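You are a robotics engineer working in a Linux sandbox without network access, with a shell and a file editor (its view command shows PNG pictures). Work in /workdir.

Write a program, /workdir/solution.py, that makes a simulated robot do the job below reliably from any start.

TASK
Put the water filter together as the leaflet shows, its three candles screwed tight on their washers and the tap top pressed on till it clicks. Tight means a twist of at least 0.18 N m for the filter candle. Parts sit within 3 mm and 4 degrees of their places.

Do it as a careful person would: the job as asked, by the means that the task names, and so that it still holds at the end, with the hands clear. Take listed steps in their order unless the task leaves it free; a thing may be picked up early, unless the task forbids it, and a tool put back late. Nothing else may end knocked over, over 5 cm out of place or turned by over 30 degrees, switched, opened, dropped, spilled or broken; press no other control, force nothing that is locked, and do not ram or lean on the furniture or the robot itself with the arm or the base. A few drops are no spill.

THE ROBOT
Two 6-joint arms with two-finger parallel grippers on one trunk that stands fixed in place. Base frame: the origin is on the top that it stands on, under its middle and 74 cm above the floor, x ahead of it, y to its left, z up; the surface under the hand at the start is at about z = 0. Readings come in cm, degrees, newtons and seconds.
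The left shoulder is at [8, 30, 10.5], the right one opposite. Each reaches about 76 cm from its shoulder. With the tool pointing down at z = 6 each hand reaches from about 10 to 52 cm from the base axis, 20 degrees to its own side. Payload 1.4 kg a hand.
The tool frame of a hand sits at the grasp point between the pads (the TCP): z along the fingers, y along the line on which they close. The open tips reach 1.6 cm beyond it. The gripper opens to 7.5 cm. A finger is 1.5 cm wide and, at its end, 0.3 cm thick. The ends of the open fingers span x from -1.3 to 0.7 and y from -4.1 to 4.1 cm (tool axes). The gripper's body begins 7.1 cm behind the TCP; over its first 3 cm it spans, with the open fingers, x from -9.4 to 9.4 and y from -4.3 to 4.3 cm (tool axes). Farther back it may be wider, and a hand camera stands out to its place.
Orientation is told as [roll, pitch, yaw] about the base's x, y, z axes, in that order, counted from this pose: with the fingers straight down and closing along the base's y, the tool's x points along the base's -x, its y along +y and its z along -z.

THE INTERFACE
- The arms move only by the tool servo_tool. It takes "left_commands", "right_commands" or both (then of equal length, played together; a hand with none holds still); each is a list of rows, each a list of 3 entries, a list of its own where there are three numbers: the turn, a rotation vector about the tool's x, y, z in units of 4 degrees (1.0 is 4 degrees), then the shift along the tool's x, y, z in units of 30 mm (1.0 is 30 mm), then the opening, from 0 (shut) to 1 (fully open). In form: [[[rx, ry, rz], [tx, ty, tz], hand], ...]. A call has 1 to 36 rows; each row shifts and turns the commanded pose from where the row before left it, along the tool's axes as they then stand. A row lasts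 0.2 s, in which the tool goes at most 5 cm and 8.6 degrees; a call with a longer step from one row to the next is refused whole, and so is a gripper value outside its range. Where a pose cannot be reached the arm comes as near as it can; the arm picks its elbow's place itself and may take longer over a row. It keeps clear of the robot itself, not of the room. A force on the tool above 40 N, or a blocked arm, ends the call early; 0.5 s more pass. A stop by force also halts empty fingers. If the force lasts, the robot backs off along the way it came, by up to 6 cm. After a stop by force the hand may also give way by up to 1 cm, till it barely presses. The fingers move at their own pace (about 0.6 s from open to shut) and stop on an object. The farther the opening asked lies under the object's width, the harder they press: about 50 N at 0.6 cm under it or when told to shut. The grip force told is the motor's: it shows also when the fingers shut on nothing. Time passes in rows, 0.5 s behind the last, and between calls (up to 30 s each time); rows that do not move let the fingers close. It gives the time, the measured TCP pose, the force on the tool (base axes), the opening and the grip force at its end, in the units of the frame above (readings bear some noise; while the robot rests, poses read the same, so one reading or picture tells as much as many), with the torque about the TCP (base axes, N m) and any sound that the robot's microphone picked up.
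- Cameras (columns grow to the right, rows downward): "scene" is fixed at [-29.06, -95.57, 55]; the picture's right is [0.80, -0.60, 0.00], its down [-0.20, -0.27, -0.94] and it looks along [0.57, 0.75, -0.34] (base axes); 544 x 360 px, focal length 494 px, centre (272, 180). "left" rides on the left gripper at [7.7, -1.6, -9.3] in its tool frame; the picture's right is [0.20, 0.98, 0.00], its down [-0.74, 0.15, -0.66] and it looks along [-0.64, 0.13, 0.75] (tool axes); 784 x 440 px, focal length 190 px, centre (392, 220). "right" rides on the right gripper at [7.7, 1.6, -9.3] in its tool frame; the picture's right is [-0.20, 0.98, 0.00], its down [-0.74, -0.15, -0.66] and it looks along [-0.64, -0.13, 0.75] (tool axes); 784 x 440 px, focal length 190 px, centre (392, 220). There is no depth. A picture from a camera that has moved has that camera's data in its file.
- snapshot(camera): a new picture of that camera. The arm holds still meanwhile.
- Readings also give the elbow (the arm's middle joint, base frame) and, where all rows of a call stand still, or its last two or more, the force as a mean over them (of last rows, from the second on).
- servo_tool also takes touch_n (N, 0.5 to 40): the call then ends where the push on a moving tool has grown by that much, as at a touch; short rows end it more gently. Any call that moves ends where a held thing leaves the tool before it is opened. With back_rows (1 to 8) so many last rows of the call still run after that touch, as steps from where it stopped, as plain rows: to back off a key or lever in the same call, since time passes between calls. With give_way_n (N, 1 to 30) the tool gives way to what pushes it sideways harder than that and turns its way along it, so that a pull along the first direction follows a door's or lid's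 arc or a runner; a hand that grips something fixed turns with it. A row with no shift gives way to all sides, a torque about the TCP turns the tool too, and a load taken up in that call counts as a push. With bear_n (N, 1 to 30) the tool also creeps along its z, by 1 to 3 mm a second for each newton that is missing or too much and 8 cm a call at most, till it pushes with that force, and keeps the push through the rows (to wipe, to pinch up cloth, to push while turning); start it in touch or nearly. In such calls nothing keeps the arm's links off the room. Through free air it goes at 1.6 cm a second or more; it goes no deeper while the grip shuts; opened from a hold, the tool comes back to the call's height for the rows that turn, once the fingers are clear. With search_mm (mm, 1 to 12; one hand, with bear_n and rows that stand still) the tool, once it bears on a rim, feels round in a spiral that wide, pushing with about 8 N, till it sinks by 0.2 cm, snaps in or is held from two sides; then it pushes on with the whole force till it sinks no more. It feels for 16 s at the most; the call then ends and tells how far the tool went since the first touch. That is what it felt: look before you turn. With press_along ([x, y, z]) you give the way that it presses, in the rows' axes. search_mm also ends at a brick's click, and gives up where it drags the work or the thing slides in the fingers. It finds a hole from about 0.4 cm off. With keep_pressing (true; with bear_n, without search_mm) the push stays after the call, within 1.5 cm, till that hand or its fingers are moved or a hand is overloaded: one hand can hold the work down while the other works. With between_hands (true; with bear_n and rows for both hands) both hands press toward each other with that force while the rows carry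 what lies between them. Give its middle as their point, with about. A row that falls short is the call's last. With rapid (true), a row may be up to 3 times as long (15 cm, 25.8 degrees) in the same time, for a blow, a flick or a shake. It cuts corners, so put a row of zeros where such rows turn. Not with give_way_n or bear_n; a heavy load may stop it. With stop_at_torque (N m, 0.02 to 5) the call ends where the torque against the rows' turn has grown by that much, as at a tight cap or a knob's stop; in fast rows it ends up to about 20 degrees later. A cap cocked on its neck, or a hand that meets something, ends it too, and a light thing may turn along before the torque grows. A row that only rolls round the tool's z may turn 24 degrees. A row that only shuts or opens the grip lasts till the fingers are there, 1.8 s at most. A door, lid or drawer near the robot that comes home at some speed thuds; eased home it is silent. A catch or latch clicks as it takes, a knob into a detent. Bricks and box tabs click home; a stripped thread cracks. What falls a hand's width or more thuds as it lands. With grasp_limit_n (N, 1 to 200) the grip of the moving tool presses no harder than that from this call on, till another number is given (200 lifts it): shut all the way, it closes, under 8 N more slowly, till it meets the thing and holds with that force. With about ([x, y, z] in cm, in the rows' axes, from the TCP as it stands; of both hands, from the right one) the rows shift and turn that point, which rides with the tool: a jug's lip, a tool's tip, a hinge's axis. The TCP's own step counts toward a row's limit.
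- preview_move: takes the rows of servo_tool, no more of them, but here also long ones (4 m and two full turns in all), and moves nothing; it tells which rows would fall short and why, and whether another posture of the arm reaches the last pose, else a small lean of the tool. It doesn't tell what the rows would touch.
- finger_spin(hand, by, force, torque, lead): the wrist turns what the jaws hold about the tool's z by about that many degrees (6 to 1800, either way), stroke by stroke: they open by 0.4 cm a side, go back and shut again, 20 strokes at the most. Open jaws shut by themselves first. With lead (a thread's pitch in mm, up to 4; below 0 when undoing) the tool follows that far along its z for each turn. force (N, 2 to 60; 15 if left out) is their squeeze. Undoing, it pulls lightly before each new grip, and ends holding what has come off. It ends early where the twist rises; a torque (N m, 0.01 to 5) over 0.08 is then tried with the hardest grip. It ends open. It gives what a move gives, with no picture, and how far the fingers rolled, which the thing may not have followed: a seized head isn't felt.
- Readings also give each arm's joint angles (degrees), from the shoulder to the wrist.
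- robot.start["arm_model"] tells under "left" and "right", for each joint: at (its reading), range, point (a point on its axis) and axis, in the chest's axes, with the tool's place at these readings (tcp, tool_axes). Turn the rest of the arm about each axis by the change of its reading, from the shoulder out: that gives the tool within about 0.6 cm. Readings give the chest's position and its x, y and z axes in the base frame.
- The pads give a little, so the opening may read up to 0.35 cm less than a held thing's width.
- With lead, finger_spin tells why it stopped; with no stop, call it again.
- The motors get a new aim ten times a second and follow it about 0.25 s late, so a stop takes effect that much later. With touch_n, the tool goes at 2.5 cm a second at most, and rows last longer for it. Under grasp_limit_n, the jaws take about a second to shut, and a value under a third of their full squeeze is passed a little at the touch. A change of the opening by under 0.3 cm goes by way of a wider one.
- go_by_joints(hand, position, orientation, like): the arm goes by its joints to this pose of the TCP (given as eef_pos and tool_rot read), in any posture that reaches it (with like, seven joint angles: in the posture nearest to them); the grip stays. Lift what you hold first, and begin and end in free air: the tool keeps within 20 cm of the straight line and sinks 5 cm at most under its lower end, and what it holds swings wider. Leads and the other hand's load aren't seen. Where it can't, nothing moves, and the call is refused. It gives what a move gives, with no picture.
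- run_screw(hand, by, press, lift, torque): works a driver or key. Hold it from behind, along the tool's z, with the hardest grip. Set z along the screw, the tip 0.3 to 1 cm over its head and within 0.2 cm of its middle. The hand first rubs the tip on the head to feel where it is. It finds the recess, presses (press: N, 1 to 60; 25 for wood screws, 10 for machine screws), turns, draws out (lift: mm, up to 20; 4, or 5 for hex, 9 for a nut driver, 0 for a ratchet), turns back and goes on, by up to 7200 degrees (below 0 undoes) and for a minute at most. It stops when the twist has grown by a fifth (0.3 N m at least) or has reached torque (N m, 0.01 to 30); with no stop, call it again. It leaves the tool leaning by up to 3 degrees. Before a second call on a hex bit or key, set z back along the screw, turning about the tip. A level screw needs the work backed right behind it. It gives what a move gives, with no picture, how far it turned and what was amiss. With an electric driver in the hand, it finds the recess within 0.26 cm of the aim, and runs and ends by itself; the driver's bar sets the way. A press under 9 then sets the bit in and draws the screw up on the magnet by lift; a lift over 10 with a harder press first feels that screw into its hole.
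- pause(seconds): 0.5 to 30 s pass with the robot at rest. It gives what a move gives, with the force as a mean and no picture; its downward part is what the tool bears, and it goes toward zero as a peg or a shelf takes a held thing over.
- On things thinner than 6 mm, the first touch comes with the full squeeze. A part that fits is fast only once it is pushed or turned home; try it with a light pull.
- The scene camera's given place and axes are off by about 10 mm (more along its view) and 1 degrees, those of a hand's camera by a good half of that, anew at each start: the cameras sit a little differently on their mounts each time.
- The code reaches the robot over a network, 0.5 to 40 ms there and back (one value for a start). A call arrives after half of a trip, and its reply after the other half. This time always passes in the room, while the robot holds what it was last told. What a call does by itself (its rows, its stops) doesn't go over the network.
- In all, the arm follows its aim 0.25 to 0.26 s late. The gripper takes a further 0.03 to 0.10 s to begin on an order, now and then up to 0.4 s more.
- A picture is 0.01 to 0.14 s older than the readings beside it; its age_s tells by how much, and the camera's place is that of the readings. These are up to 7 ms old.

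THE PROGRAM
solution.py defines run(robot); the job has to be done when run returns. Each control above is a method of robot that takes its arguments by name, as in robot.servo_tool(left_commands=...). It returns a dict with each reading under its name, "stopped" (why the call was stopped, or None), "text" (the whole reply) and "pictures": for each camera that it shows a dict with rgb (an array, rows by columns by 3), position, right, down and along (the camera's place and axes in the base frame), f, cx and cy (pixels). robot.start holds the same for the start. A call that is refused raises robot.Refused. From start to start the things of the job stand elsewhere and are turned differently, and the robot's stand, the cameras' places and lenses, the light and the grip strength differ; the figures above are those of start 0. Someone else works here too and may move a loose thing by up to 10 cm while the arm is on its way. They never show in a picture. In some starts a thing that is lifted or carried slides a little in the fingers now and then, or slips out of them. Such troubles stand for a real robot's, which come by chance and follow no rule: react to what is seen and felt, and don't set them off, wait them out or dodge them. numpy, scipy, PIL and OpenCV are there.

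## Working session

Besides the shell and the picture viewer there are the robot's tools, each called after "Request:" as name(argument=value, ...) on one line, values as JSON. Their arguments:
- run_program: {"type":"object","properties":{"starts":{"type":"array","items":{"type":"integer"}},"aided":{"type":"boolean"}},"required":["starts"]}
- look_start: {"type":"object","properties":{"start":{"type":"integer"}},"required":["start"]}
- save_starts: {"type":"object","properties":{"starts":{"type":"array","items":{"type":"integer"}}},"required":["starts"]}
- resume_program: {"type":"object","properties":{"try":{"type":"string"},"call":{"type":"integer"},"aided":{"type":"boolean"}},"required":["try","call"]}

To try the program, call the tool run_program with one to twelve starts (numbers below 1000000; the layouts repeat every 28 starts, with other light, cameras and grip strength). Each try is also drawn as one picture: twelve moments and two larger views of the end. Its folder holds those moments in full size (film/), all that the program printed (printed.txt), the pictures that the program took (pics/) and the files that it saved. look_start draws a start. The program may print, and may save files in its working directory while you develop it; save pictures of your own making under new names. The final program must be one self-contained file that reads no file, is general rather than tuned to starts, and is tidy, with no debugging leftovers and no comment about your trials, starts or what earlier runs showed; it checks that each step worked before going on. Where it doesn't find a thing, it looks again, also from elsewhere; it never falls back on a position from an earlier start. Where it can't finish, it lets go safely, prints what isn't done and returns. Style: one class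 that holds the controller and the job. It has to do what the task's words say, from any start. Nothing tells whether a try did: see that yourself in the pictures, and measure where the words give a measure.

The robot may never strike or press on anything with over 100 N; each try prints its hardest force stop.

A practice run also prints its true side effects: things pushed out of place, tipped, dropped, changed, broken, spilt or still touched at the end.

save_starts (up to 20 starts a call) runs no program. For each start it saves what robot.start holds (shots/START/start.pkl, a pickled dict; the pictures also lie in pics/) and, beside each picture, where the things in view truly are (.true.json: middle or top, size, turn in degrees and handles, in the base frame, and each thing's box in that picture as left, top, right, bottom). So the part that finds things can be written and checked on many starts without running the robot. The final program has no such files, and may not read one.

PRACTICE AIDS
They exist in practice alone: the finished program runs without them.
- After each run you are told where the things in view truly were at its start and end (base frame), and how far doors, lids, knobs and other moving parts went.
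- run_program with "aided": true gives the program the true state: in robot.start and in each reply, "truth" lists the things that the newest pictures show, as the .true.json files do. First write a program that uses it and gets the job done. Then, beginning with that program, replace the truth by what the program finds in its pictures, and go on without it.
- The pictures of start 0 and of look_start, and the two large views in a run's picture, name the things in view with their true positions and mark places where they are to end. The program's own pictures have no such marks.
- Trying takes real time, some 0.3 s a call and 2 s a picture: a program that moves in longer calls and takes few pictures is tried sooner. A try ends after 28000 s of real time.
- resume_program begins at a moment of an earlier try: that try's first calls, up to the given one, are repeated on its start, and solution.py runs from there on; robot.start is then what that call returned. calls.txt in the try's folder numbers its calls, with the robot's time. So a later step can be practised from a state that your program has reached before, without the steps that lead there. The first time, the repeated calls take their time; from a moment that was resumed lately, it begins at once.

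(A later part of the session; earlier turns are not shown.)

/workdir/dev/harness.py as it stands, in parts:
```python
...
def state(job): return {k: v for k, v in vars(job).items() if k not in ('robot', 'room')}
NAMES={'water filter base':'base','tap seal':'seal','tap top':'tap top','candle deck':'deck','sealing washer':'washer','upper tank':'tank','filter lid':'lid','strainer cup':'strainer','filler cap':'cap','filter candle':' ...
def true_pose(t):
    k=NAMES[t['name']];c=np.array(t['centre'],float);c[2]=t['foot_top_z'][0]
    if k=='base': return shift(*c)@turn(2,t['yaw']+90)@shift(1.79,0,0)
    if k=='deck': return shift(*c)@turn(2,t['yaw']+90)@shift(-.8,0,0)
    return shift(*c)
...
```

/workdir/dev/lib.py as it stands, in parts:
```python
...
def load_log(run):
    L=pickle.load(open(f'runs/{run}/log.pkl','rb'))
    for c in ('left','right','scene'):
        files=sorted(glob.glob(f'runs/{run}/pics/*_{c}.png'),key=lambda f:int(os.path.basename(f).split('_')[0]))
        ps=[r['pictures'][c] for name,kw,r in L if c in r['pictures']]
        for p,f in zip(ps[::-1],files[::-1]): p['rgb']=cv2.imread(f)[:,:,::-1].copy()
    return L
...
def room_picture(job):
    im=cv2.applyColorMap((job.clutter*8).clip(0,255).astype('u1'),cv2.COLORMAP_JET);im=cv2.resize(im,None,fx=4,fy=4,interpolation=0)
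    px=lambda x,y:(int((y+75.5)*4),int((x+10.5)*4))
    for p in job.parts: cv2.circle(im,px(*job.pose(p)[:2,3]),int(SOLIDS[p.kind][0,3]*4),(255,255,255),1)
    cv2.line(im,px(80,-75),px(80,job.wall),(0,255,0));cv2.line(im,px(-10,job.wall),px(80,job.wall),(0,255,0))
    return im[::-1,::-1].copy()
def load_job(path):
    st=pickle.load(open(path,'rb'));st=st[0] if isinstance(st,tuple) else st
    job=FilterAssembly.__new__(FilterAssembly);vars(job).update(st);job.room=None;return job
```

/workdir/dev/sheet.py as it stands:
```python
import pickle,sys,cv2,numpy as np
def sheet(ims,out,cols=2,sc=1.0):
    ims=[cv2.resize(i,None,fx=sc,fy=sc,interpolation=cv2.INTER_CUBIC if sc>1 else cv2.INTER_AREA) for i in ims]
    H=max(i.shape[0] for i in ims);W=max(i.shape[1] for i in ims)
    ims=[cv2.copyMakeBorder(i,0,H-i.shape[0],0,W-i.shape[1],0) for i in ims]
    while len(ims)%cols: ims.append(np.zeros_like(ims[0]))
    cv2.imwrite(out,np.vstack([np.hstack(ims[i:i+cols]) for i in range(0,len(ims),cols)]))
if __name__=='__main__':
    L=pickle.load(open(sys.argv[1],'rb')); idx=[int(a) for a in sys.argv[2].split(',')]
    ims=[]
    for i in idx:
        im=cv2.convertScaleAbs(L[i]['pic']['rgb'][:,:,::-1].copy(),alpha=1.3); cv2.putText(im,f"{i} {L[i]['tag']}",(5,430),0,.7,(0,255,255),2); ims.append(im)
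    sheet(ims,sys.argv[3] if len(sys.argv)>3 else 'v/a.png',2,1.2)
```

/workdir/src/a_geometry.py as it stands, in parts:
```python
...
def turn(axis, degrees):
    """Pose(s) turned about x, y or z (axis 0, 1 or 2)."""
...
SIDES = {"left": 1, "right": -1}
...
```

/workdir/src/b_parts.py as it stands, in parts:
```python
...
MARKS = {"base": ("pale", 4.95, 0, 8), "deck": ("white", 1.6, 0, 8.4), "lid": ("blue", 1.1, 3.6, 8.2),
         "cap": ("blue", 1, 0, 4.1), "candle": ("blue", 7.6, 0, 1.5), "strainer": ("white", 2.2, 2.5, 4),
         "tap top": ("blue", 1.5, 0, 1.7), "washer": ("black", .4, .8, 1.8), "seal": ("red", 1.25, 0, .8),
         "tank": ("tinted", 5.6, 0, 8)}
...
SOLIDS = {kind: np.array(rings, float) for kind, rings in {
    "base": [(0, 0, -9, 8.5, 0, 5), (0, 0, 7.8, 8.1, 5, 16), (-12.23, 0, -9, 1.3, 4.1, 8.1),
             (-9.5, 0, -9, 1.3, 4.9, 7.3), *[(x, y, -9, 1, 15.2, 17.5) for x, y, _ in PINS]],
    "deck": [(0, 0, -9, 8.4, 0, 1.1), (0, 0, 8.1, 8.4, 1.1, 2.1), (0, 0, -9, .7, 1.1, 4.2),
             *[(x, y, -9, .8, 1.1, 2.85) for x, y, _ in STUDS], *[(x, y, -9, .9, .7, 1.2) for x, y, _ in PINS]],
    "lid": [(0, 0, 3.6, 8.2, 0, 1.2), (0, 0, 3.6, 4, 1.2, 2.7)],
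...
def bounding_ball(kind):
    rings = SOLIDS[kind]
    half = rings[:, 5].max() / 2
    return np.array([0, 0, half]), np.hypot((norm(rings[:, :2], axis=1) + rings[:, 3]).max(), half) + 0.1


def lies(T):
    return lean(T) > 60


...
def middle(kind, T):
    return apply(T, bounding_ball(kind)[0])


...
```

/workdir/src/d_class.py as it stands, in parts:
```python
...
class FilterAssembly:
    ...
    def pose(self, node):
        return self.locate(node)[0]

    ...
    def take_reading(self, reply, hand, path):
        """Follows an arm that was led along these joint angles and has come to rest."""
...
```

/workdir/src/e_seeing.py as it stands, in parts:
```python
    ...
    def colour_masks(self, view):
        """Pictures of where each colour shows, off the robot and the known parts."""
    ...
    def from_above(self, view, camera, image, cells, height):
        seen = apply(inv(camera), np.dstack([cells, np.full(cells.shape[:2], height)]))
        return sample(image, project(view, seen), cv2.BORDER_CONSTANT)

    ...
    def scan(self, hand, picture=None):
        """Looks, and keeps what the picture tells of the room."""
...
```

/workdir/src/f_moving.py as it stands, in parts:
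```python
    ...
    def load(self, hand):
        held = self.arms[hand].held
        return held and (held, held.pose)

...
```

```bash
cd /workdir && cat src/i_screwing* src/j_job* && cat dev/harness.py dev/x6.py dev/x12.py dev/s.sh dev/ed.py
```

```text
    # ------------------------------------------------------------ screwing

    def best_stroke(self, hand, candle):
        """The grip and the two yaws between which the hand can turn a candle farthest."""
        ease, strokes = self.grip_eases(hand, candle, self.pose(candle), [0])[0], []
        for count in range(3, 14):
            spans = np.array([np.roll(ease, -k, 1) for k in range(count)])
            worth = np.minimum(spans.min(0) - 1.1, 0) * 100 + 10 * count + 10 * spans.mean(0)
            tilt, first = np.unravel_index(worth.argmax(), worth.shape)
            strokes.append(Record(worth=worth.max(), hand=hand, grip=grip_pose(HOLDS["candle"], TILTS[tilt]),
                                  end=YAWS[first], start=YAWS[first] + 10 * (count - 1)))
        return max(strokes, key=lambda stroke: stroke.worth)

    def swing(self, stroke, candle, start, end, sink=0.0, **options):
        """Swings the hand round the candle's axis; gives the yaw reached and the twist against the hand."""
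        hand, yaws = stroke.hand, np.linspace(start, end, int(abs(end - start) / 7.5) + 2)[1:]
        tools = shift(*self.pose(candle)[:3, 3] - [0, 0, sink]) @ turn(2, yaws) @ stroke.grip
        stopped = self.play(hand, link_frames(hand, self.joints_for(hand, tools) + self.arms[hand].trim)[6], **options)
        if stopped and "torque" not in stopped:
            raise Setback("the %s hand was stopped (%s)" % (hand, stopped))
        reached = end + (heading(self.pose(hand)[:2, 1]) - 90 - end + 180) % 360 - 180 if stopped else end
        self.note("swing", hand, candle, reached)
        return reached, np.inf if stopped else self.reply[hand + "_torque"][2]

    def tighten(self, stroke, candle, yaw):
        """Turns on in small steps, while the twist holds up; tells whether it has become tight."""
        twists = []
        while yaw - 3 > stroke.end - 8 and len(twists) < 8:
            yaw, twist = self.swing(stroke, candle, yaw, yaw - 3, 0.1)
            twists.append(twist)
            if len(twists) >= 4 and np.mean(twists[-3:]) > 0.32 or len(twists) >= 3 and np.mean(twists[-3:]) < 0.08:
                break
        return yaw, len(twists) >= 4 and np.mean(twists[-4:]) > 0.22

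    def screw_down(self, candle):
        """Turns a candle, stroke by stroke, until it is tight on its washer."""
        self.search("base")
        stroke = max((self.best_stroke(hand, candle) for hand in SIDES), key=lambda s: s.worth + 20 * (s.hand == "left"))
        hand, gap = stroke.hand, HOLDS["candle"].width + 1.3

        def tool():
            return shift(*self.pose(candle)[:3, 3]) @ turn(2, stroke.start) @ stroke.grip
        self.park(OTHER[hand])
        self.arms[hand].gap = gap
        self.come_near(hand, lambda: self.clear_of(hand, tool(), 3), candle)
        turned, tight = 0, False
        while not tight:
            if turned > 2400:
                raise Setback("the candle does not get tight")
            self.settle(hand, tool())
            self.set_gap(hand, 0)
            yaw, left = stroke.start, candle.pose[2, 3] - THREAD_END
            while yaw > stroke.end and not tight:
                goal = max(yaw - 30, stroke.end) if left < 0.14 else stroke.end
                yaw, twist = self.swing(stroke, candle, yaw, goal, 0.1, stop_at_torque=0.25)
                if twist > 0.16:
                    yaw, tight = self.tighten(stroke, candle, yaw)
            self.set_gap(hand, gap)
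            turned += stroke.start - yaw
            candle.pose = shift(0, 0, -min(PITCH * (stroke.start - yaw) / 360, max(left, 0))) @ candle.pose
            self.loosen(candle, spread([0.01, 0.01, 0.04], 0.1))
            self.loosen_stack(0.4 if tight else 0.05)
            if tight:
                self.draw_back(hand)
            else:
                self.swing(stroke, candle, yaw, stroke.start)
            self.confirm(hand, candle, candle.parent)
            self.note("stroke", turned, candle.pose[:3, 3])
        for _ in range(2):
            self.inspect(hand, candle.parent)
        if candle.pose[2, 3] > THREAD_END + 0.2:
            raise Setback("the candle binds above its washer")

    # ------------------------------------------------------------ the steps of the leaflet

    def next_seat(self, kind):
        """The seat for a part of this kind; of the three studs, the farthest free one."""
        on, taken = self.all_of(SEATS[kind].on)[0], [part.seat.place[:2] for part in self.all_of(kind) if part.seat]
        places = [TAP] if kind in ("seal", "tap top") else STUDS if COUNTS[kind] == 3 else [(0, 0, 0)]
        places = [at for at in places if all(norm(np.subtract(at[:2], other)) > 1 for other in taken)]
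        at = max(places, key=lambda at: norm((apply(self.pose(on), at) - shoulder("left")[:3, 3])[:2]))
        return make_seat(on, (*at[:2], SEATS[kind].height))

    def holder(self):
        return next((hand for hand, arm in self.arms.items() if arm.held), None)

    def fetch(self, kind, seat):
        """Takes up a part of this kind with a grip that suits its seat, if need be by way of another spot."""
        for _ in range(4):
            loose = [part for part in self.all_of(kind) if not part.seat and (part.parent or not part.missed)]
            for part in loose:
                if part.upset and kind in FALLEN_MARKS and not part.parent:
                    self.study(part)
            plan = max((self.direct_plan(part, seat) for part in [p for p in loose if p.parent] or loose),
                       key=lambda plan: plan.ease)
            relay = self.easing_move(plan.part, seat) if plan.ease < 0.7 else plan
            if relay.ease < plan.ease + 0.2:
                break
            self.note("plan", relay)
            self.pick(relay)
            self.set_down(relay.hand, relay.part, relay.spot)
        self.note("plan", plan)
        if plan.ease < 0.15:
            self.inspect(self.nearer_hand(plan.part), plan.part)
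            raise Setback("no hand can take the %s to its place" % kind)
        self.pick(plan)

    def place(self, kind):
        """Takes a part of this kind to its seat and lets go of it there."""
        self.search("base")
        seat = self.next_seat(kind)
        if not self.holder():
            self.search(kind)
            self.fetch(kind, seat)
        hand = self.holder()
        part = self.arms[hand].held
        if self.turn_seat(hand, part, seat) < 0.1:
            self.set_down(hand, part)
            raise Setback("the %s needs another grip" % kind)
        self.park(OTHER[hand])
        self.hover(hand, part, seat)
        self.heard = ""
        self.insert(hand, part, seat)
        if kind == "tap top":
            self.press_till_click(hand, part, seat)
        self.release(hand, part, seat)
        return hand, part, seat

    def fit(self, kind):
        """Places a part of this kind until it sits right, and screws it down if it is a candle."""
        for _ in range(4):
            for arm in self.arms.values():
                arm.refused, arm.stumbles = np.zeros((0, 6)), []
            hand, part, seat = self.persist(kind, self.place, kind)
            if self.persist(kind, self.sits_right, hand, part, seat) or "snap" in self.heard and part.parent:
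                part.seat = seat
                return self.persist(kind, self.screw_down, part) if kind == "candle" else None
            self.note("setback", Setback("does not sit right"))
        raise Setback("the %s does not sit right" % kind)

    def recover(self, kind, afresh):
        """After a setback: gets the hands free, and finds again what has moved or fallen."""
        for hand, arm in self.arms.items():
            if arm.held and not self.grips(hand):
                self.lose(arm.held)
                arm.held = None
            elif arm.held and arm.held.missed:
                self.put(arm.held, hand, arm.held.gripped, self.mishap(arm.held))
            if not arm.held and not arm.gap:
                self.set_gap(hand, self.reply[hand + "_finger_gap"] + 1.5)
            if not self.is_parked(hand):
                self.slide(hand, self.clear_of(hand, self.pose(hand), 4))
                self.look(hand)
            if arm.held and (afresh or arm.held.kind != kind):
                self.set_down(hand, arm.held)

    def shun_stumbles(self):
        """A posture in which things have gone wrong twice is shunned."""
        for hand, arm in self.arms.items():
            if any(abs(arm.q - q).max() < 3 for q in arm.stumbles) and not self.is_parked(hand):
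                arm.refused = np.vstack([arm.refused, arm.q])
            arm.stumbles.append(arm.q)

    def persist(self, kind, step, *arguments):
        """Does a step, and after a setback tries it anew."""
        troubles = []
        while sum(trouble.gravity for trouble in troubles) < 10:
            try:
                if troubles:
                    self.recover(kind, len(troubles) % 3 == 0)
                return step(*arguments)
            except Setback as setback:
                self.note("setback", setback)
                troubles.append(setback)
                self.shun_stumbles()
        raise troubles[-1]

    def park_both(self):
        for hand in SIDES:
            self.park(hand)

    def withdraw(self):
        """Sets down what is still held and folds both arms away."""
        try:
            if self.holder():
                self.persist(None, self.recover, None, True)
            self.persist(None, self.park_both)
        except Setback as setback:
            print("The arms are not folded away: %s." % setback)
            for hand, arm in self.arms.items():
                if arm.held:
                    self.slide(hand, shift(0, 0, -self.pose(arm.held)[2, 3]) @ self.pose(hand), touch_n=6)
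                    self.set_gap(hand, FULL_GAP)

    def assemble(self):
        steps = list(STEPS)
        try:
            self.survey()
            while steps:
                self.note("step", steps[0])
                self.fit(steps[0])
                steps.pop(0)
            print("The water filter is put together.")
        except Setback as setback:
            print("Not fitted: %s (%s)." % (", ".join(steps), setback))
        self.withdraw()


def run(robot):
    FilterAssembly(robot).assemble()


# ---- development harness
import pickle, os, time, traceback, copy
class Recorder:
    def __init__(s, robot, n=0):
        s.r = robot; s.start = robot.start; s.Refused = robot.Refused; s.n = n; s.log = []; s.last={}; s.hands=None
        s.log.append(('start', None, s.strip(robot.start)))
    def watch(s, r):
        if 'left_eef_pos' in r: s.hands=(r['left_eef_pos'],r['right_eef_pos'])
        for t in r.get('truth',[]):
            if t['name'] in NAMES and t['tilt']>20 and (t['name'],round(t['centre'][0]),round(t['centre'][1])) not in s.last:
                s.last[t['name'],round(t['centre'][0]),round(t['centre'][1])]=1;say(s.n,'TIPPED',t)
            if t['name'] in NAMES and COUNTS[NAMES[t['name']]]==1:
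                old=s.last.get(t['name']);s.last[t['name']]=t
                if old and old['foot_top_z'][0]<.1 and t['foot_top_z'][0]<.1 and norm(np.subtract(old['centre'],t['centre']))>1: say(s.n,'MOVED',t['name'],old['centre'],t['centre'],old['yaw'],t['yaw'],t['tilt'],s.hands)
    def strip(s, r):
        r = dict(r); r['pictures'] = {k: {a: b for a, b in p.items() if a != 'rgb'} for k, p in r.get('pictures', {}).items()}
        return r
    def __getattr__(s, name):
        def call(**kw):
            s.n += 1; r = getattr(s.r, name)(**kw); s.log.append((name, kw, s.strip(r)))
            if r.get('heard') or r['stopped']: say(s.n,name,'HEARD',r.get('heard'),'STOPPED',r['stopped'])
            s.watch(r)
            return r
        return call
def state(job): return {k: v for k, v in vars(job).items() if k not in ('robot', 'room')}
NAMES={'water filter base':'base','tap seal':'seal','tap top':'tap top','candle deck':'deck','sealing washer':'washer','upper tank':'tank','filter lid':'lid','strainer cup':'strainer','filler cap':'cap','filter candle':'candle'}
def true_pose(t):
    k=NAMES[t['name']];c=np.array(t['centre'],float);c[2]=t['foot_top_z'][0]
    if k=='base': return shift(*c)@turn(2,t['yaw']+90)@shift(1.79,0,0)
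    if k=='deck': return shift(*c)@turn(2,t['yaw']+90)@shift(-.8,0,0)
    return shift(*c)
np.set_printoptions(linewidth=200,suppress=True,precision=2)
def truth_of(job,part):
    ts=[t for t in job.robot.log[-1][2].get('truth',[]) if NAMES.get(t['name'])==part.kind]
    return min(ts,key=lambda t:norm(true_pose(t)[:3,3]-job.pose(part)[:3,3]),default=None)
def fs(f): return 'none' if f is None else f'n{f.count} sh{f.share:.2f} col{f.colours:.2f} sur{f.surprise:.0f}{f" m{f.marks}:{f.marks_share:.2f}" if f.marks>3 else ""} {"ok" if f.good else "BAD"}'
def draw(job,view,sc=2):
    im=cv2.resize(cv2.convertScaleAbs(view.rgb[:,:,::-1]*(1-.3*(view.free[...,None]==0)),alpha=1.3),None,fx=sc,fy=sc,interpolation=cv2.INTER_CUBIC)
    C=job.pose(job.arms[view.hand].camera)
    for p in job.parts:
        e=expected_edges(view,C,p.kind,job.pose(p),job.scene(p))
        if e is None: continue
        u=project(view,apply(inv(C)@job.pose(p),e.points));off,ok=edge_offsets(view,u,e,2)
        for a,o,g in zip(u,off,ok): cv2.circle(im,tuple(int(b) for b in ((a+.5)*sc-.5).round()),1,(0,255,0) if g and abs(o)<.8 else (0,255,255) if g else (0,0,255),-1)
    return im
import collections
RECENT=collections.deque(maxlen=3)
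def say(*a):
    open('notes.txt','a').write(' '.join(str(x) for x in a)+'\n')
def sounds(job):
    return job.reply.get('heard','')
class Dev(FilterAssembly):
    pictures=True
    def note(s,what,*a):
        n=s.robot.n
        if what=='look':
            hand,view=a
            say(n,'look',hand,'; '.join(p.kind+' '+fs(f) for p in s.parts for f in [view.fits.get(p.at)] if f and (not f.good or p.parent==hand or norm(s.pose(p)[:3,3]-s.pose(hand)[:3,3])<14)))
            if s.pictures: cv2.imwrite(f'o{n:04d}.jpg',draw(s,view))
        elif what=='swing':
            hand,part,yaw=a;t=truth_of(s,part);b=truth_of(s,part.parent)
            say(n,'swing',round(yaw),s.reply[hand+'_torque'][2],s.reply[hand+'_contact_force'],t and (t['yaw'],t['foot_top_z'][0],t['tilt']),b and (b['yaw'],b['tilt']))
        elif what=='shut':
            hand,part=a;say(n,'shut',s.reply[hand+'_finger_gap'],s.reply[hand+'_grip_force'],s.reply[hand+'_contact_force'],'tip',round(apply(s.pose(hand),finger_pieces(2)[0])[:,2].min()-s.pose(part)[2,3],2),[(t['centre'],t['tilt']) for t in [truth_of(s,part)] if t])
        elif what in('hover','lower','seated'):
            hand,part,seat=a[:3];e=s.off_seat(part,seat);t,b=truth_of(s,part),seat.on and truth_of(s,seat.on)
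            M,J=s.relative(part,seat.on);sg=np.sqrt(np.diag(J@s.covariance@J.T))
            tr=None
            if t and b:
                U=min([true_pose(b)@turn(2,a) for a in (0,120,240)],key=lambda U:norm(U[:2,0]-s.pose(seat.on)[:2,0])) if seat.on.kind in PERIODS else shift(*true_pose(b)[:3,3])@turn(2,heading(s.pose(seat.on)[:2,0]))
                tr=(inv(U@seat.pose)@true_pose(t))[:3,3]
            say(n,what,part.kind,'est',e[:3],(e[3:]/DEG).round(1),'sig',sg[:3],'true',tr,t and t['tilt'],b and b['tilt'],'F',s.reply[hand+'_contact_force'],*[round(x,2) for x in a[3:]])
        elif what=='study':
            p,v,fits,m=a;t=truth_of(s,p);b=m.argmin();names=['up','down']+[str(y) for y in range(0,360,15)];W=rests(p.kind)[:,:3,2];o=np.where(W@W[b]<.7,m,99).argmin()
            C=s.pose(s.arms[v.hand].camera);w=C[:3,3]-middle(p.kind,s.pose(p))
            say(n,'STUDY',p.kind,names[b],round(m[b],2),'next',names[o],round(m[o],2),'dist',round(norm(w)),'along',round(unit(w)@W[b],2),t and (t['tilt'],t['yaw']))
            v.sightings=None;pickle.dump((v,C,s.pose(p),p.kind,getattr(p,'laid',None)),open(f'st_{n:04d}.pkl','wb'))
        elif what=='mishap':
            p,f,o=a;say(n,'MISHAP',p.kind,getattr(p.parent,'kind',p.parent),fs(f),'->',fs(o),o.motion[:3],(o.motion[3:]/DEG).round(1))
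        elif what=='settle':
            d=norm((s.pose(a[0])-a[1])[:3,3])
            if d>.6: say(n,'MISS',round(d,2),s.reply[a[0]+'_contact_force'])
        elif what=='plan':
            p=a[0];say(n,'plan',p.part.kind,s.pose(p.part)[:3,3].round(1),p.hand,round(p.ease,2),'side' if p.hold is not HOLDS[p.part.kind] else '','tilt',round(lean(p.grip)),'yaw',round(heading(p.grip[:2,1])-90),getattr(p,'spot',''))
        elif what=='step':
            s.steps=getattr(s,'steps',-1)+1;s.checkpoint(str(s.steps));say(n,'STEP',a[0],'t',s.reply['time_s'],'cpu',round(time.process_time()))
        elif what=='setback':
            say(n,'SETBACK',a[0],[f.name for f in traceback.extract_tb(a[0].__traceback__)][1:]);s.checkpoint(f's{n}')
            for m,blob in RECENT: open(f'lk_{m:04d}.pkl','wb').write(blob)
        elif what!='try': say(n,what,*a)
    def look(s,hand,picture=None):
        picture=picture or s.robot.snapshot(camera=hand)["pictures"][hand]
        st=state(s);st['sightings']=[None]*len(s.sightings);RECENT.append((s.robot.n,pickle.dumps((st,hand,picture,s.robot.log[-1][2].get('truth')))))
        return super().look(hand,picture)
    def checkpoint(s,name,**more):
        pickle.dump((state(s),s.robot.n,more),open(f'ck_{name}.pkl','wb'));say('checkpoint',name,'call',s.robot.n)
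def resume(robot,run,name):
    st,n,more=pickle.load(open(f'/workdir/runs/{run}/ck_{name}.pkl','rb'))
    job=Dev.__new__(Dev);vars(job).update(st);job.room=None;job.robot=Recorder(robot,n);return job,Record(**more)
def guarded(f):
    def run(robot):
        box=[]
        try: f(robot,box)
        except Exception: traceback.print_exc(limit=-3)
        if box: pickle.dump(box[0].robot.log,open('log.pkl','wb'));box[0].checkpoint('end')
    return run
@guarded
def run(robot,box):
    job=Dev(Recorder(robot));box.append(job)
    job.assemble()
class Layer(Dev):
    random_lay=False
    def screw_down(s,c): pass
    def lying_seat(s,hand,part):
        if not s.random_lay: return super().lying_seat(hand,part)
        x,_,z=part.pose[:3,2];level=np.degrees(np.arctan(-z/x));flat,sl=(on_table(part.kind,tool_pose(YAWS,t)@part.pose) for t in (level,np.clip(level,-34,30)))
        for spot in s.rng.permutation(s.free_spots(part)):
            if spot[0]>54 or spot[1]<-25: continue
            S=shift(*spot,0);e=s.ease(hand,part,s.arms[hand].hold,S@sl@inv(part.pose),[0,4])
            if e.max()>.7: i=s.rng.permutation(np.flatnonzero(e>.7))[0];return Record(on=None,pose=S@sl[i],rest=S@flat[i])
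    def lay(s,part,plan):
        s.note('plan',plan);s.pick(plan);arm=s.arms[plan.hand];arm.hold=copy.copy(arm.hold);s.set_down(plan.hand,part)
    def fit(s,kind):
        if kind in FALLEN_MARKS:
            s.search('base');s.search(kind);s.random_lay=True;s.rng=np.random.default_rng(int(s.reply['time_s']*10))
            plan=max((s.direct_plan(p,s.next_seat(kind)) for p in s.all_of(kind) if not p.seat),key=lambda p:p.ease);part=plan.part
            try:
                s.lay(part,plan)
                if kind!='candle' and s.rng.random()<.35:
                    c=bounding_ball(kind)[0];part.pose=part.pose@shift(*2*c)@turn(1,180)
                    plan=s.relay_plan(part,lambda:2)
                    if plan.ease>.4:
                        s.note('plan',plan);s.pick(plan);s.set_down(plan.hand,part,plan.spot);part.pose=part.pose@shift(*2*c)@turn(1,180)
                    else: part.pose=part.pose@shift(*2*c)@turn(1,180)
                else: s.lay(part,s.side_plan(part))
                part.laid=part.pose[:3,2].copy();say(s.robot.n,'LAID',kind,middle(kind,part.pose).round(1),'heading',round(heading(part.laid)%360),'z',part.laid[2].round(1))
                s.park_both();s.lose(part)
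            except Setback as e: s.note('setback',e)
            s.random_lay=False
        super().fit(kind)
STEPS[:]=['seal','tap top','deck','candle']
@guarded
def run(robot,box):
    job=Layer(Recorder(robot));box.append(job)
    job.assemble()
#!/bin/bash
# summary of setbacks for a batch
cd /workdir; for d in runs/$1_*; do echo "== $d $(tail -1 $d/printed.txt | cut -c1-100)"; grep -E "${2:-SETBACK|MOVED|STOPPED [^N]}" $d/notes.txt | grep -v "STOPPED.*torque" | sed "s/'//g" | cut -c1-200; done
def sub(f,a,b,n=1):
    p='/workdir/src/'+[x for x in __import__('os').listdir('/workdir/src') if x.startswith(f) and x.endswith('.py')][0];s=open(p).read()
    assert s.count(a)==n,(f,a,s.count(a));open(p,'w').write(s.replace(a,b))
def cut(f,a,b,new):
    """replaces from the start of a up to (not including) b"""
    p='/workdir/src/'+[x for x in __import__('os').listdir('/workdir/src') if x.startswith(f) and x.endswith('.py')][0];s=open(p).read()
    i=s.index(a);j=s.index(b,i+1) if b else len(s);open(p,'w').write(s[:i]+new+s[j:])
```

```bash
cd /workdir && cat dev/lib.py dev/x9.py dev/lk.py dev/ov.py; ls runs | tr '\n' ' '; du -sh runs; df -h . | tail -1
```

```text
import glob,pickle,sys,time,json,os
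exec(compile(''.join(open(f).read() for f in sorted(glob.glob('/workdir/src/*.py'))),'/workdir/solution.py','exec'))
from sheet import sheet
np.set_printoptions(linewidth=200,suppress=True,precision=2)
NAMES={'water filter base':'base','tap seal':'seal','tap top':'tap top','candle deck':'deck','sealing washer':'washer','upper tank':'tank','filter lid':'lid','strainer cup':'strainer','filler cap':'cap','filter candle':'candle'}
def true_pose(t):
    k=NAMES[t['name']];c=np.array(t['centre'],float);c[2]=t['foot_top_z'][0]
    if k=='base': return shift(*c)@turn(2,t['yaw']+90)@shift(1.79,0,0)
    if k=='deck': return shift(*c)@turn(2,t['yaw']+90)@shift(-.8,0,0)
    return shift(*c)
def draw(job,view,sc=2):
    im=cv2.resize(cv2.convertScaleAbs(view.rgb[:,:,::-1]*(1-.3*(view.free[...,None]==0)),alpha=1.3),None,fx=sc,fy=sc,interpolation=cv2.INTER_CUBIC)
    C=job.pose(job.arms[view.hand].camera)
    for p in job.parts:
        e=expected_edges(view,C,p.kind,job.pose(p),job.scene(p))
        if e is None: continue
        u=project(view,apply(inv(C)@job.pose(p),e.points));off,ok=edge_offsets(view,u,e,2)
        for a,o,g in zip(u,off,ok): cv2.circle(im,tuple(int(b) for b in ((a+.5)*sc-.5).round()),1,(0,255,0) if g and abs(o)<.8 else (0,255,255) if g else (0,0,255),-1)
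    return im
def fs(f): return 'none' if f is None else f'n{f.count} sh{f.share:.2f} col{f.colours:.2f} sur{f.surprise:.0f}{f" m{f.marks}:{f.marks_share:.2f}" if f.marks>3 else ""} {"ok" if f.good else "BAD"}'
def load_log(run):
    L=pickle.load(open(f'runs/{run}/log.pkl','rb'))
    for c in ('left','right','scene'):
        files=sorted(glob.glob(f'runs/{run}/pics/*_{c}.png'),key=lambda f:int(os.path.basename(f).split('_')[0]))
        ps=[r['pictures'][c] for name,kw,r in L if c in r['pictures']]
        for p,f in zip(ps[::-1],files[::-1]): p['rgb']=cv2.imread(f)[:,:,::-1].copy()
    return L
class Replay:
    def __init__(s,L): s.L=L;s.n=0;s.start=L[0][2];s.Refused=RuntimeError
    def __getattr__(s,name):
        def call(**kw):
            s.n+=1;assert s.L[s.n][0]==name,(s.n,name,s.L[s.n][0]);return s.L[s.n][2]
        return call
def rescan(L,note=None,each=None,stop=None):
    """runs the estimator over a log's pictures, whatever moves were made"""
    job=FilterAssembly(Record(start=L[0][2]))
    if note: job.note=note
    for h in SIDES:
        v=job.scan(h,L[0][2]['pictures'][h])
        if each: each(job,v,0)
    for n,(name,kw,r) in enumerate(L[:stop]):
        if name=='servo_tool': job.take_reading(r,'left' if 'left_commands' in kw else 'right',[])
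        if name=='snapshot' and kw['camera']!='scene':
            v=job.scan(kw['camera'],r['pictures'][kw['camera']])
            if each: each(job,v,n)
    return job
def room_picture(job):
    im=cv2.applyColorMap((job.clutter*8).clip(0,255).astype('u1'),cv2.COLORMAP_JET);im=cv2.resize(im,None,fx=4,fy=4,interpolation=0)
    px=lambda x,y:(int((y+75.5)*4),int((x+10.5)*4))
    for p in job.parts: cv2.circle(im,px(*job.pose(p)[:2,3]),int(SOLIDS[p.kind][0,3]*4),(255,255,255),1)
    cv2.line(im,px(80,-75),px(80,job.wall),(0,255,0));cv2.line(im,px(-10,job.wall),px(80,job.wall),(0,255,0))
    return im[::-1,::-1].copy()
def load_job(path):
    st=pickle.load(open(path,'rb'));st=st[0] if isinstance(st,tuple) else st
    job=FilterAssembly.__new__(FilterAssembly);vars(job).update(st);job.room=None;return job
@guarded
def run(robot,box):
    job=Dev(Recorder(robot));box.append(job)
    job.survey();job.checkpoint('0')
    print(len(job.parts),'parts in',job.robot.n,'calls')
from lib import *
# lk.py RUN:n ... replays saved looks with the present code
ims=[]
for a in sys.argv[1:]:
    run,n=a.split(':');st,hand,pic,truth=pickle.load(open(f'runs/{run}/lk_{int(n):04d}.pkl','rb'))
    job=FilterAssembly.__new__(FilterAssembly);vars(job).update(st);job.room=None
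    def note(w,*b):
        if w=='mishap': print('   MISHAP',b[0].kind,fs(b[1]),fs(b[2]),b[2].evidence-b[1].evidence,b[2].motion[:3],b[2].motion[3:]/DEG)
        if w=='try': print('   try',b[1].kind,b[2],fs(b[3]))
    job.note=note
    for p in job.parts:p.missed=min(p.missed,p.parent is None)
    t=time.time();v=job.look(hand,pic)
    print(a,'; '.join(f'{p.kind}{"!"*p.missed} '+fs(v.fits[p.at]) for p in job.parts if v.fits.get(p.at)),round(time.time()-t,2))
    ims.append(draw(job,v)[:700,200:1368])
sheet(ims,'v/a.png',2,.75)
import sys,cv2
from sheet import sheet
# ov.py RUN n1,n2,RUN2:n3 [all|box]
run=sys.argv[1];box=[int(a) for a in sys.argv[3].split(',')] if len(sys.argv)>3 and ',' in sys.argv[3] else [0,0,1568,880] if len(sys.argv)>3 else [380,100,1180,640]
ims=[]
for n in sys.argv[2].split(','):
    if ':' in n: run,n=n.split(':')
    im=cv2.imread(f'runs/{run}/o{int(n):04d}.jpg')[box[1]:box[3],box[0]:box[2]].copy();cv2.putText(im,run[4:]+' '+n,(5,25),0,.8,(0,255,255),2);ims.append(im)
sheet(ims,'v/a.png',2,min(1,900/(box[2]-box[0])))
002_start1 004_start0 005_start0 006_start0 007_start0 007_start30 007_start59 008_start0 008_start1 008_start17 009_start0 009_start1 009_start17 010_start0 011_start0 012_start0 013_start0 014_start0 015_start0 016_start0 017_start0 018_start0 019_start0 019_start1 019_start2 020_start1 021_start0 021_start1 021_start2 021_start3 021_start4 021_start5 022_start10 022_start11 022_start6 022_start7 022_start8 022_start9 023_start34 023_start35 023_start38 023_start39 023_start40 023_start42 023_start43 023_start45 023_start46 023_start48 023_start49 023_start50 024_start10 024_start11 024_start12 024_start13 024_start15 024_start16 024_start8 024_start9 025_start16 025_start19 025_start23 025_start24 026_start0 027_start14 027_start18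 027_start20 027_start21 028_start22 028_start25 028_start26 39G	runs
/dev/vda        252G   41G   41G  50% /
```

```bash
cd /workdir && du -sh runs/022_start10/* | sort -h | tail -5; du -ch runs/*/ck_*.pkl | tail -1; du -ch runs/*/pics | tail -1;  du -ch runs/*/o*.jpg | tail -1; grep -n "ck_" dev/plans.py; sed -n 1,40p runs/028_start26/notes.txt | cut -c1-220
```

```text
56M	runs/022_start10/ck_s51.pkl
56M	runs/022_start10/ck_s53.pkl
56M	runs/022_start10/ck_s56.pkl
56M	runs/022_start10/ck_s59.pkl
56M	runs/022_start10/ck_s62.pkl
33G	total
1.6G	total
1007M	total
13:            picks=[job.pick_eases(h,part).max() for h in SIDES];mv=job.easing_move(part,seat) if plan.ease<.7 else None
19:    fs={int(f.split('start')[1].split('/')[0])%28:f for f in sorted(glob.glob('runs/0[2-9][0-9]*/ck_0.pkl')) if f>'runs/021' and '023_start43' not in f}
0 look left candle n79 sh0.94 col0.93 sur0 ok
0 look right 
2 look left tap top n18 sh0.00 col0.03 sur0 BAD; strainer n56 sh0.88 col0.59 sur1 BAD
4 look right tap top n18 sh0.00 col0.00 sur0 BAD
6 look left tap top n20 sh0.00 col0.00 sur0 BAD
8 look right tap top n18 sh0.00 col0.00 sur0 BAD
10 look left tap top n20 sh0.00 col0.00 sur0 BAD
12 look right tap top n20 sh0.00 col0.00 sur0 BAD
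14 look left 
16 look right tap top n26 sh0.00 col0.02 sur0 BAD
checkpoint 0 call 16
16 STEP seal t 37.9 cpu 6
16 plan seal [24.1 30.4 -0. ] left 1.66  tilt 32 yaw -60 
19 look left candle n88 sh0.88 col0.93 sur2 ok; washer n10 sh0.89 col0.58 sur0 BAD; candle n128 sh0.74 col0.96 sur0 ok; seal n22 sh1.00 col0.98 sur3 ok
21 MISHAP base None n55 sh0.81 col0.97 sur13 m6:0.91 ok -> n52 sh0.88 col0.94 sur6 m6:0.73 ok [ 0.65 -1.06  0.13] [-0.3 -0.2 -1.5]
21 look left candle n71 sh0.89 col0.92 sur0 ok; candle n120 sh0.66 col0.95 sur2 ok; seal n23 sh1.00 col0.92 sur2 ok
23 shut 1.15 52.8 [0.1, 0.8, -0.8] tip 1.64 [([25.2, 29.8, 1.3], 1)]
25 look left candle n132 sh0.74 col0.96 sur1 ok; seal n16 sh1.00 col0.92 sur0 ok
26 TIPPED {'name': 'tap seal', 'centre': [23.6, -3.3, 14.3], 'size': [1.3, 1.3, 2.5], 'yaw': 91.0, 'tilt': 66, 'foot_top_z': [13.1, 15.6]}
27 look left seal n16 sh1.00 col0.92 sur0 ok
28 TIPPED {'name': 'tap seal', 'centre': [23.4, -3.4, 5.4], 'size': [1.3, 1.3, 2.5], 'yaw': 91.0, 'tilt': 66, 'foot_top_z': [4.1, 6.6]}
29 look left washer n29 sh1.00 col1.00 sur1 ok; seal n16 sh1.00 col0.91 sur0 ok
30 TIPPED {'name': 'tap seal', 'centre': [23.4, -3.5, 3.0], 'size': [1.3, 1.3, 2.5], 'yaw': 91.0, 'tilt': 67, 'foot_top_z': [1.8, 4.2]}
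30 lower seal est [-0.68  1.26  0.52] [0.7 0.2 0.4] sig [0.31 0.21 0.29] true None 67 None F [-1.5, 2.8, 11.7] -0.3 0.0
31 TIPPED {'name': 'tap seal', 'centre': [23.5, -3.5, 3.1], 'size': [1.3, 1.3, 2.5], 'yaw': 92.0, 'tilt': 67, 'foot_top_z': [1.8, 4.3]}
32 TIPPED {'name': 'tap seal', 'centre': [21.8, -3.9, 1.4], 'size': [1.3, 1.3, 2.5], 'yaw': 118.0, 'tilt': 163, 'foot_top_z': [-0.1, 2.9]}
34 look left base n28 sh0.62 col1.00 sur1 m12:0.44 BAD; washer n15 sh1.00 col1.00 sur0 ok; seal n18 sh1.00 col0.76 sur0 ok
34 SETBACK the seal is not where it was ['lay', 'set_down', 'confirm']
checkpoint s34 call 34
36 look left tap top n20 sh0.00 col0.00 sur0 BAD
38 look left washer n34 sh1.00 col0.97 sur1 ok; seal n20 sh0.80 col0.91 sur3 ok
38 STUDY seal down 0.17 next up 0.38 dist 15 along -0.2 (180, 119.0)
40 look left strainer n38 sh0.30 col1.00 sur1 BAD; washer n56 sh1.00 col0.99 sur2 ok; seal n20 sh1.00 col0.84 sur3 ok
40 STUDY seal down 0.43 next up 0.76 dist 15 along -0.19 (180, 119.0)
42 look left washer n34 sh1.00 col0.98 sur1 ok; seal n18 sh1.00 col0.93 sur2 ok
42 STUDY seal down 0.56 next up 1.1 dist 15 along -0.2 (180, 119.0)
42 plan seal [21.1 -3.   2.5] right 1.86 side tilt 32 yaw -60 None
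45 look right tap top n20 sh0.00 col0.00 sur0 BAD; tank n30 sh0.06 col0.24 sur1 BAD
47 look right deck n67 sh0.60 col0.94 sur4 BAD; tap top n20 sh0.00 col0.00 sur0 BAD; washer n25 sh0.98 col0.83 sur0 ok; seal n20 sh1.00 col0.97 sur1 ok
49 look right tap top n20 sh0.00 col0.00 sur0 BAD; base n40 sh0.55 col0.73 sur3 m8:0.62 BAD; tank n25 sh0.20 col0.12 sur1 BAD; washer n16 sh1.00 col0.83 sur0 ok; seal n24 sh1.00 col0.92 sur1 ok
```

```bash
cd /workdir && find runs -name 'ck_*.pkl' ! -name 'ck_0.pkl' ! -path 'runs/028*' -delete; find runs -name 'ck_*.pkl' ! -name 'ck_0.pkl' -path 'runs/028*' -size +20M | wc -l; python3 - <<'E'
import pickle,glob
from types import SimpleNamespace as R
for f in glob.glob('runs/*/ck_*.pkl'):
    try: c=pickle.load(open(f,'rb'))
    except Exception as e: print(f,e);continue
    st=c[0] if isinstance(c,tuple) else c
    if 'sightings' in st:
        st['sightings']=[R(hand=s.hand,q=s.q,round=getattr(s,'round',0)) for s in st['sightings']]
        pickle.dump(c,open(f,'wb'))
E
du -sh runs
python3 - <<'E'
s=open('/workdir/dev/harness.py').read()
s=s.replace("def state(job): return {k: v for k, v in vars(job).items() if k not in ('robot', 'room')}","def state(job): return {**{k: v for k, v in vars(job).items() if k not in ('robot', 'room')},'sightings':[Record(hand=s.hand,q=s.q,round=s.round) for s in job.sightings]}")
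s=s.replace("st=state(s);st['sightings']=[None]*len(s.sightings);","st=state(s);")
open('/workdir/dev/harness.py','w').write(s)
E
cat > dev/det.py <<'E'
from lib import *
# det.py RUN... : replays the surveys and lists accepted detections with their wood share
def wood_share(job,view,part,T):
    masks=job.colour_masks(view);C=job.pose(job.arms[view.hand].camera)
    r=max(SOLIDS[part.kind][0,3],bounding_ball(part.kind)[0][2]*lies(T))
    ring=middle(part.kind,T)[:2]+np.array([1.0,2.0,3.0])[:,None,None]*0+(r+np.array([1.0,2.0,3.0]))[:,None,None]*turn(2,np.arange(0,360,10))[:,:2,0]
    w,o=(job.from_above(view,C,masks[k],ring,0).sum() for k in ('wood','open'))
    return w/max(o,1),o/108
for run in sys.argv[1:]:
    L=load_log(run);stop=int([l for l in open(f'runs/{run}/notes.txt') if l.startswith('checkpoint 0')][0].split()[-1])+1
    truth={}
    for _,_,r in L[:stop]:
        for t in r.get('truth',[]):
            if t['name'] in NAMES: truth[t['name'],round(t['centre'][0]),round(t['centre'][1])]=t
    out=[];box=[]
    class J(FilterAssembly):
        def note(s,w,*b):
            if w=='try':
                view,part,place,fit=b
                if fit and fit.good and min(fit.share,fit.colours)>.7 and fit.count>9+.7*MARKS[part.kind][3]**2:
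                    d=min([norm(true_pose(t)[:2,3]-fit.pose[:2,3]) for t in truth.values() if NAMES[t['name']]==part.kind],default=99)
                    out.append((part.kind,d,*wood_share(s,view,part,fit.pose),fit.pose[:2,3]))
    job=J(Record(start=L[0][2]))
    for h in SIDES: job.scan(h,L[0][2]['pictures'][h])
    for n,(name,kw,r) in enumerate(L[:stop]):
        if name=='servo_tool': job.take_reading(r,'left' if 'left_commands' in kw else 'right',[])
        if name=='snapshot': job.scan(kw['camera'],r['pictures'][kw['camera']])
    print(run,len(job.parts),'low:',[(k,round(d,1),round(float(w),2),round(float(o),2)) for k,d,w,o,p in out if w<.6 or d>5],flush=True)
E
ls runs/02[1-8]*/log.pkl | wc -l; (OMP_NUM_THREADS=1 python3 dev/det.py $(ls -d runs/02[12]*/ runs/028*/ | xargs -n1 basename) > /tmp/d1.txt 2>&1 &  OMP_NUM_THREADS=1 python3 dev/det.py $(ls -d runs/02[457]*/ | xargs -n1 basename) > /tmp/d2.txt 2>&1; wait); cat /tmp/d1.txt /tmp/d2.txt | sed 's/np.float64//g' | cut -c1-250
```

```text
18
6.1G	runs
43
021_start0 14 low: [('tank', (0.9), 0.45, 0.73), ('base', (0.8), 0.51, 0.53), ('strainer', (6.8), 0.68, 1.0)]
021_start1 14 low: [('candle', (3.1), 0.54, 1.0), ('strainer', (5.2), 0.7, 1.0)]
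021_start2 14 low: [('base', (0.6), 0.44, 0.85)]
021_start3 14 low: [('base', (0.2), 0.45, 0.56)]
021_start4 14 low: [('base', (0.3), 0.31, 0.68), ('deck', (0.3), 0.46, 0.7), ('tank', (0.6), 0.44, 0.81)]
021_start5 14 low: [('washer', (0.7), 0.45, 1.0), ('candle', (0.6), 0.37, 0.88)]
022_start10 14 low: [('seal', (0.3), 0.53, 1.0)]
022_start11 13 low: [('base', (2.9), 0.56, 0.44)]
022_start6 14 low: [('cap', (6.2), 0.81, 0.79), ('candle', (0.5), 0.58, 0.52), ('candle', (0.3), 0.41, 0.45), ('deck', (0.4), 0.44, 1.0)]
022_start7 14 low: [('base', (0.4), 0.52, 0.57)]
022_start8 13 low: [('base', (1.9), 0.51, 0.58), ('tap top', (3.6), 0.39, 0.94)]
022_start9 14 low: [('strainer', (0.8), 0.6, 0.86), ('base', (1.4), 0.52, 0.68), ('deck', (2.5), 0.57, 0.64)]
028_start22 14 low: [('base', (0.6), 0.5, 0.73), ('tank', (1.3), 0.57, 0.67)]
028_start25 14 low: [('tank', (0.6), 0.53, 0.68), ('base', (0.8), 0.5, 0.56)]
028_start26 14 low: [('tap top', (42.1), 0.0, 1.0), ('base', (0.8), 0.42, 0.63)]
024_start10 14 low: [('seal', (0.3), 0.53, 1.0), ('washer', (0.4), 0.2, 1.0)]
024_start11 14 low: [('deck', (0.6), 0.6, 0.61)]
024_start12 14 low: []
024_start13 14 low: [('base', (0.4), 0.43, 0.83), ('deck', (0.6), 0.49, 0.89)]
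024_start15 14 low: [('candle', (0.3), 0.5, 0.46), ('candle', (0.2), 0.38, 0.99)]
024_start16 14 low: [('base', (0.4), 0.47, 0.69), ('deck', (0.2), 0.5, 0.61)]
024_start8 14 low: [('base', (1.9), 0.52, 0.56), ('tap top', (4.1), 0.51, 0.72), ('washer', (4.4), 0.29, 0.97), ('seal', (4.1), 0.52, 0.89), ('candle', (0.6), 0.43, 0.96), ('candle', (5.3), 0.56, 0.65)]
024_start9 13 low: [('strainer', (0.8), 0.6, 0.86), ('base', (1.9), 0.52, 0.62)]
025_start16 14 low: [('base', (0.4), 0.47, 0.69), ('deck', (0.2), 0.5, 0.61)]
025_start19 14 low: [('base', (0.8), 0.49, 0.64), ('tank', (1.7), 0.58, 0.95)]
025_start23 14 low: [('deck', (0.8), 0.49, 0.69), ('base', (0.4), 0.41, 0.58), ('candle', (0.1), 0.59, 0.76)]
025_start24 14 low: [('strainer', (1.2), 0.57, 0.7), ('lid', (1.2), 0.59, 0.95), ('candle', (0.9), 0.36, 0.29)]
027_start14 14 low: [('base', (0.6), 0.52, 0.56), ('candle', (0.7), 0.39, 0.39), ('candle', (0.7), 0.59, 0.73)]
027_start18 14 low: [('base', (1.8), 0.47, 0.72), ('tank', (1.7), 0.55, 0.8)]
027_start20 13 low: [('candle', (0.4), 0.05, 0.85), ('tank', (0.3), 0.58, 0.66), ('base', (0.7), 0.59, 1.0), ('candle', (0.4), 0.35, 1.0), ('deck', (0.9), 0.29, 0.89), ('candle', (0.7), 0.0, 0.74)]
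027_start21 14 low: [('base', (0.6), 0.55, 1.0), ('candle', (0.4), 0.3, 0.31)]
```

```bash
cd /workdir && sed -i "s/for k in ('wood','open'))/for k in ('white','open'))/; s/if w<.6 or d>5/if w>.25 or d>9/" dev/det.py && (OMP_NUM_THREADS=1 python3 dev/det.py $(ls -d runs/02[12]*/ runs/028*/ | xargs -n1 basename) > /tmp/d1.txt 2>&1 &  OMP_NUM_THREADS=1 python3 dev/det.py $(ls -d runs/02[457]*/ | xargs -n1 basename) > /tmp/d2.txt 2>&1; wait); cat /tmp/d1.txt /tmp/d2.txt | sed 's/np.float64//g' | grep -v '\[\]' | cut -c1-250; cd dev; python3 - <<'E'
from lib import *
import os;os.chdir('..')
j=load_job('runs/028_start26/ck_0.pkl')
for p in ((57.5,-3.4),(69,6)): print(j.clutter[int(p[0]+10),int(p[1]+75)])
j2=load_job('runs/027_start20/ck_0.pkl')
L=load_log('027_start20')
sheet([room_picture(j),room_picture(j2),cv2.imread('runs/028_start26/o0000.jpg'),cv2.imread('runs/027_start20/o0004.jpg'),cv2.imread('runs/027_start20/o0006.jpg'),cv2.imread('runs/027_start20/o0008.jpg')][2:],'v/a.png',2,.55)
E
```

```text
021_start3 14 low: [('base', (0.2), 0.5, 0.56)]
021_start4 14 low: [('deck', (0.3), 0.3, 0.7)]
022_start11 13 low: [('base', (2.9), 0.3, 0.44)]
028_start26 14 low: [('tap top', (42.1), 0.35, 1.0), ('base', (0.8), 0.47, 0.63)]
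024_start16 14 low: [('deck', (0.2), 0.29, 0.61)]
025_start16 14 low: [('deck', (0.2), 0.29, 0.61)]
025_start19 14 low: [('base', (0.8), 0.26, 0.64)]
025_start23 14 low: [('deck', (0.8), 0.39, 0.69), ('base', (0.4), 0.5, 0.58)]
025_start24 14 low: [('strainer', (1.2), 0.28, 0.7)]
027_start14 14 low: [('candle', (0.7), 0.27, 0.39)]
027_start18 14 low: [('candle', (0.7), 0.28, 0.56)]
027_start20 13 low: [('candle', (0.4), 0.49, 0.85)]
0.0
17.050000000000004
```

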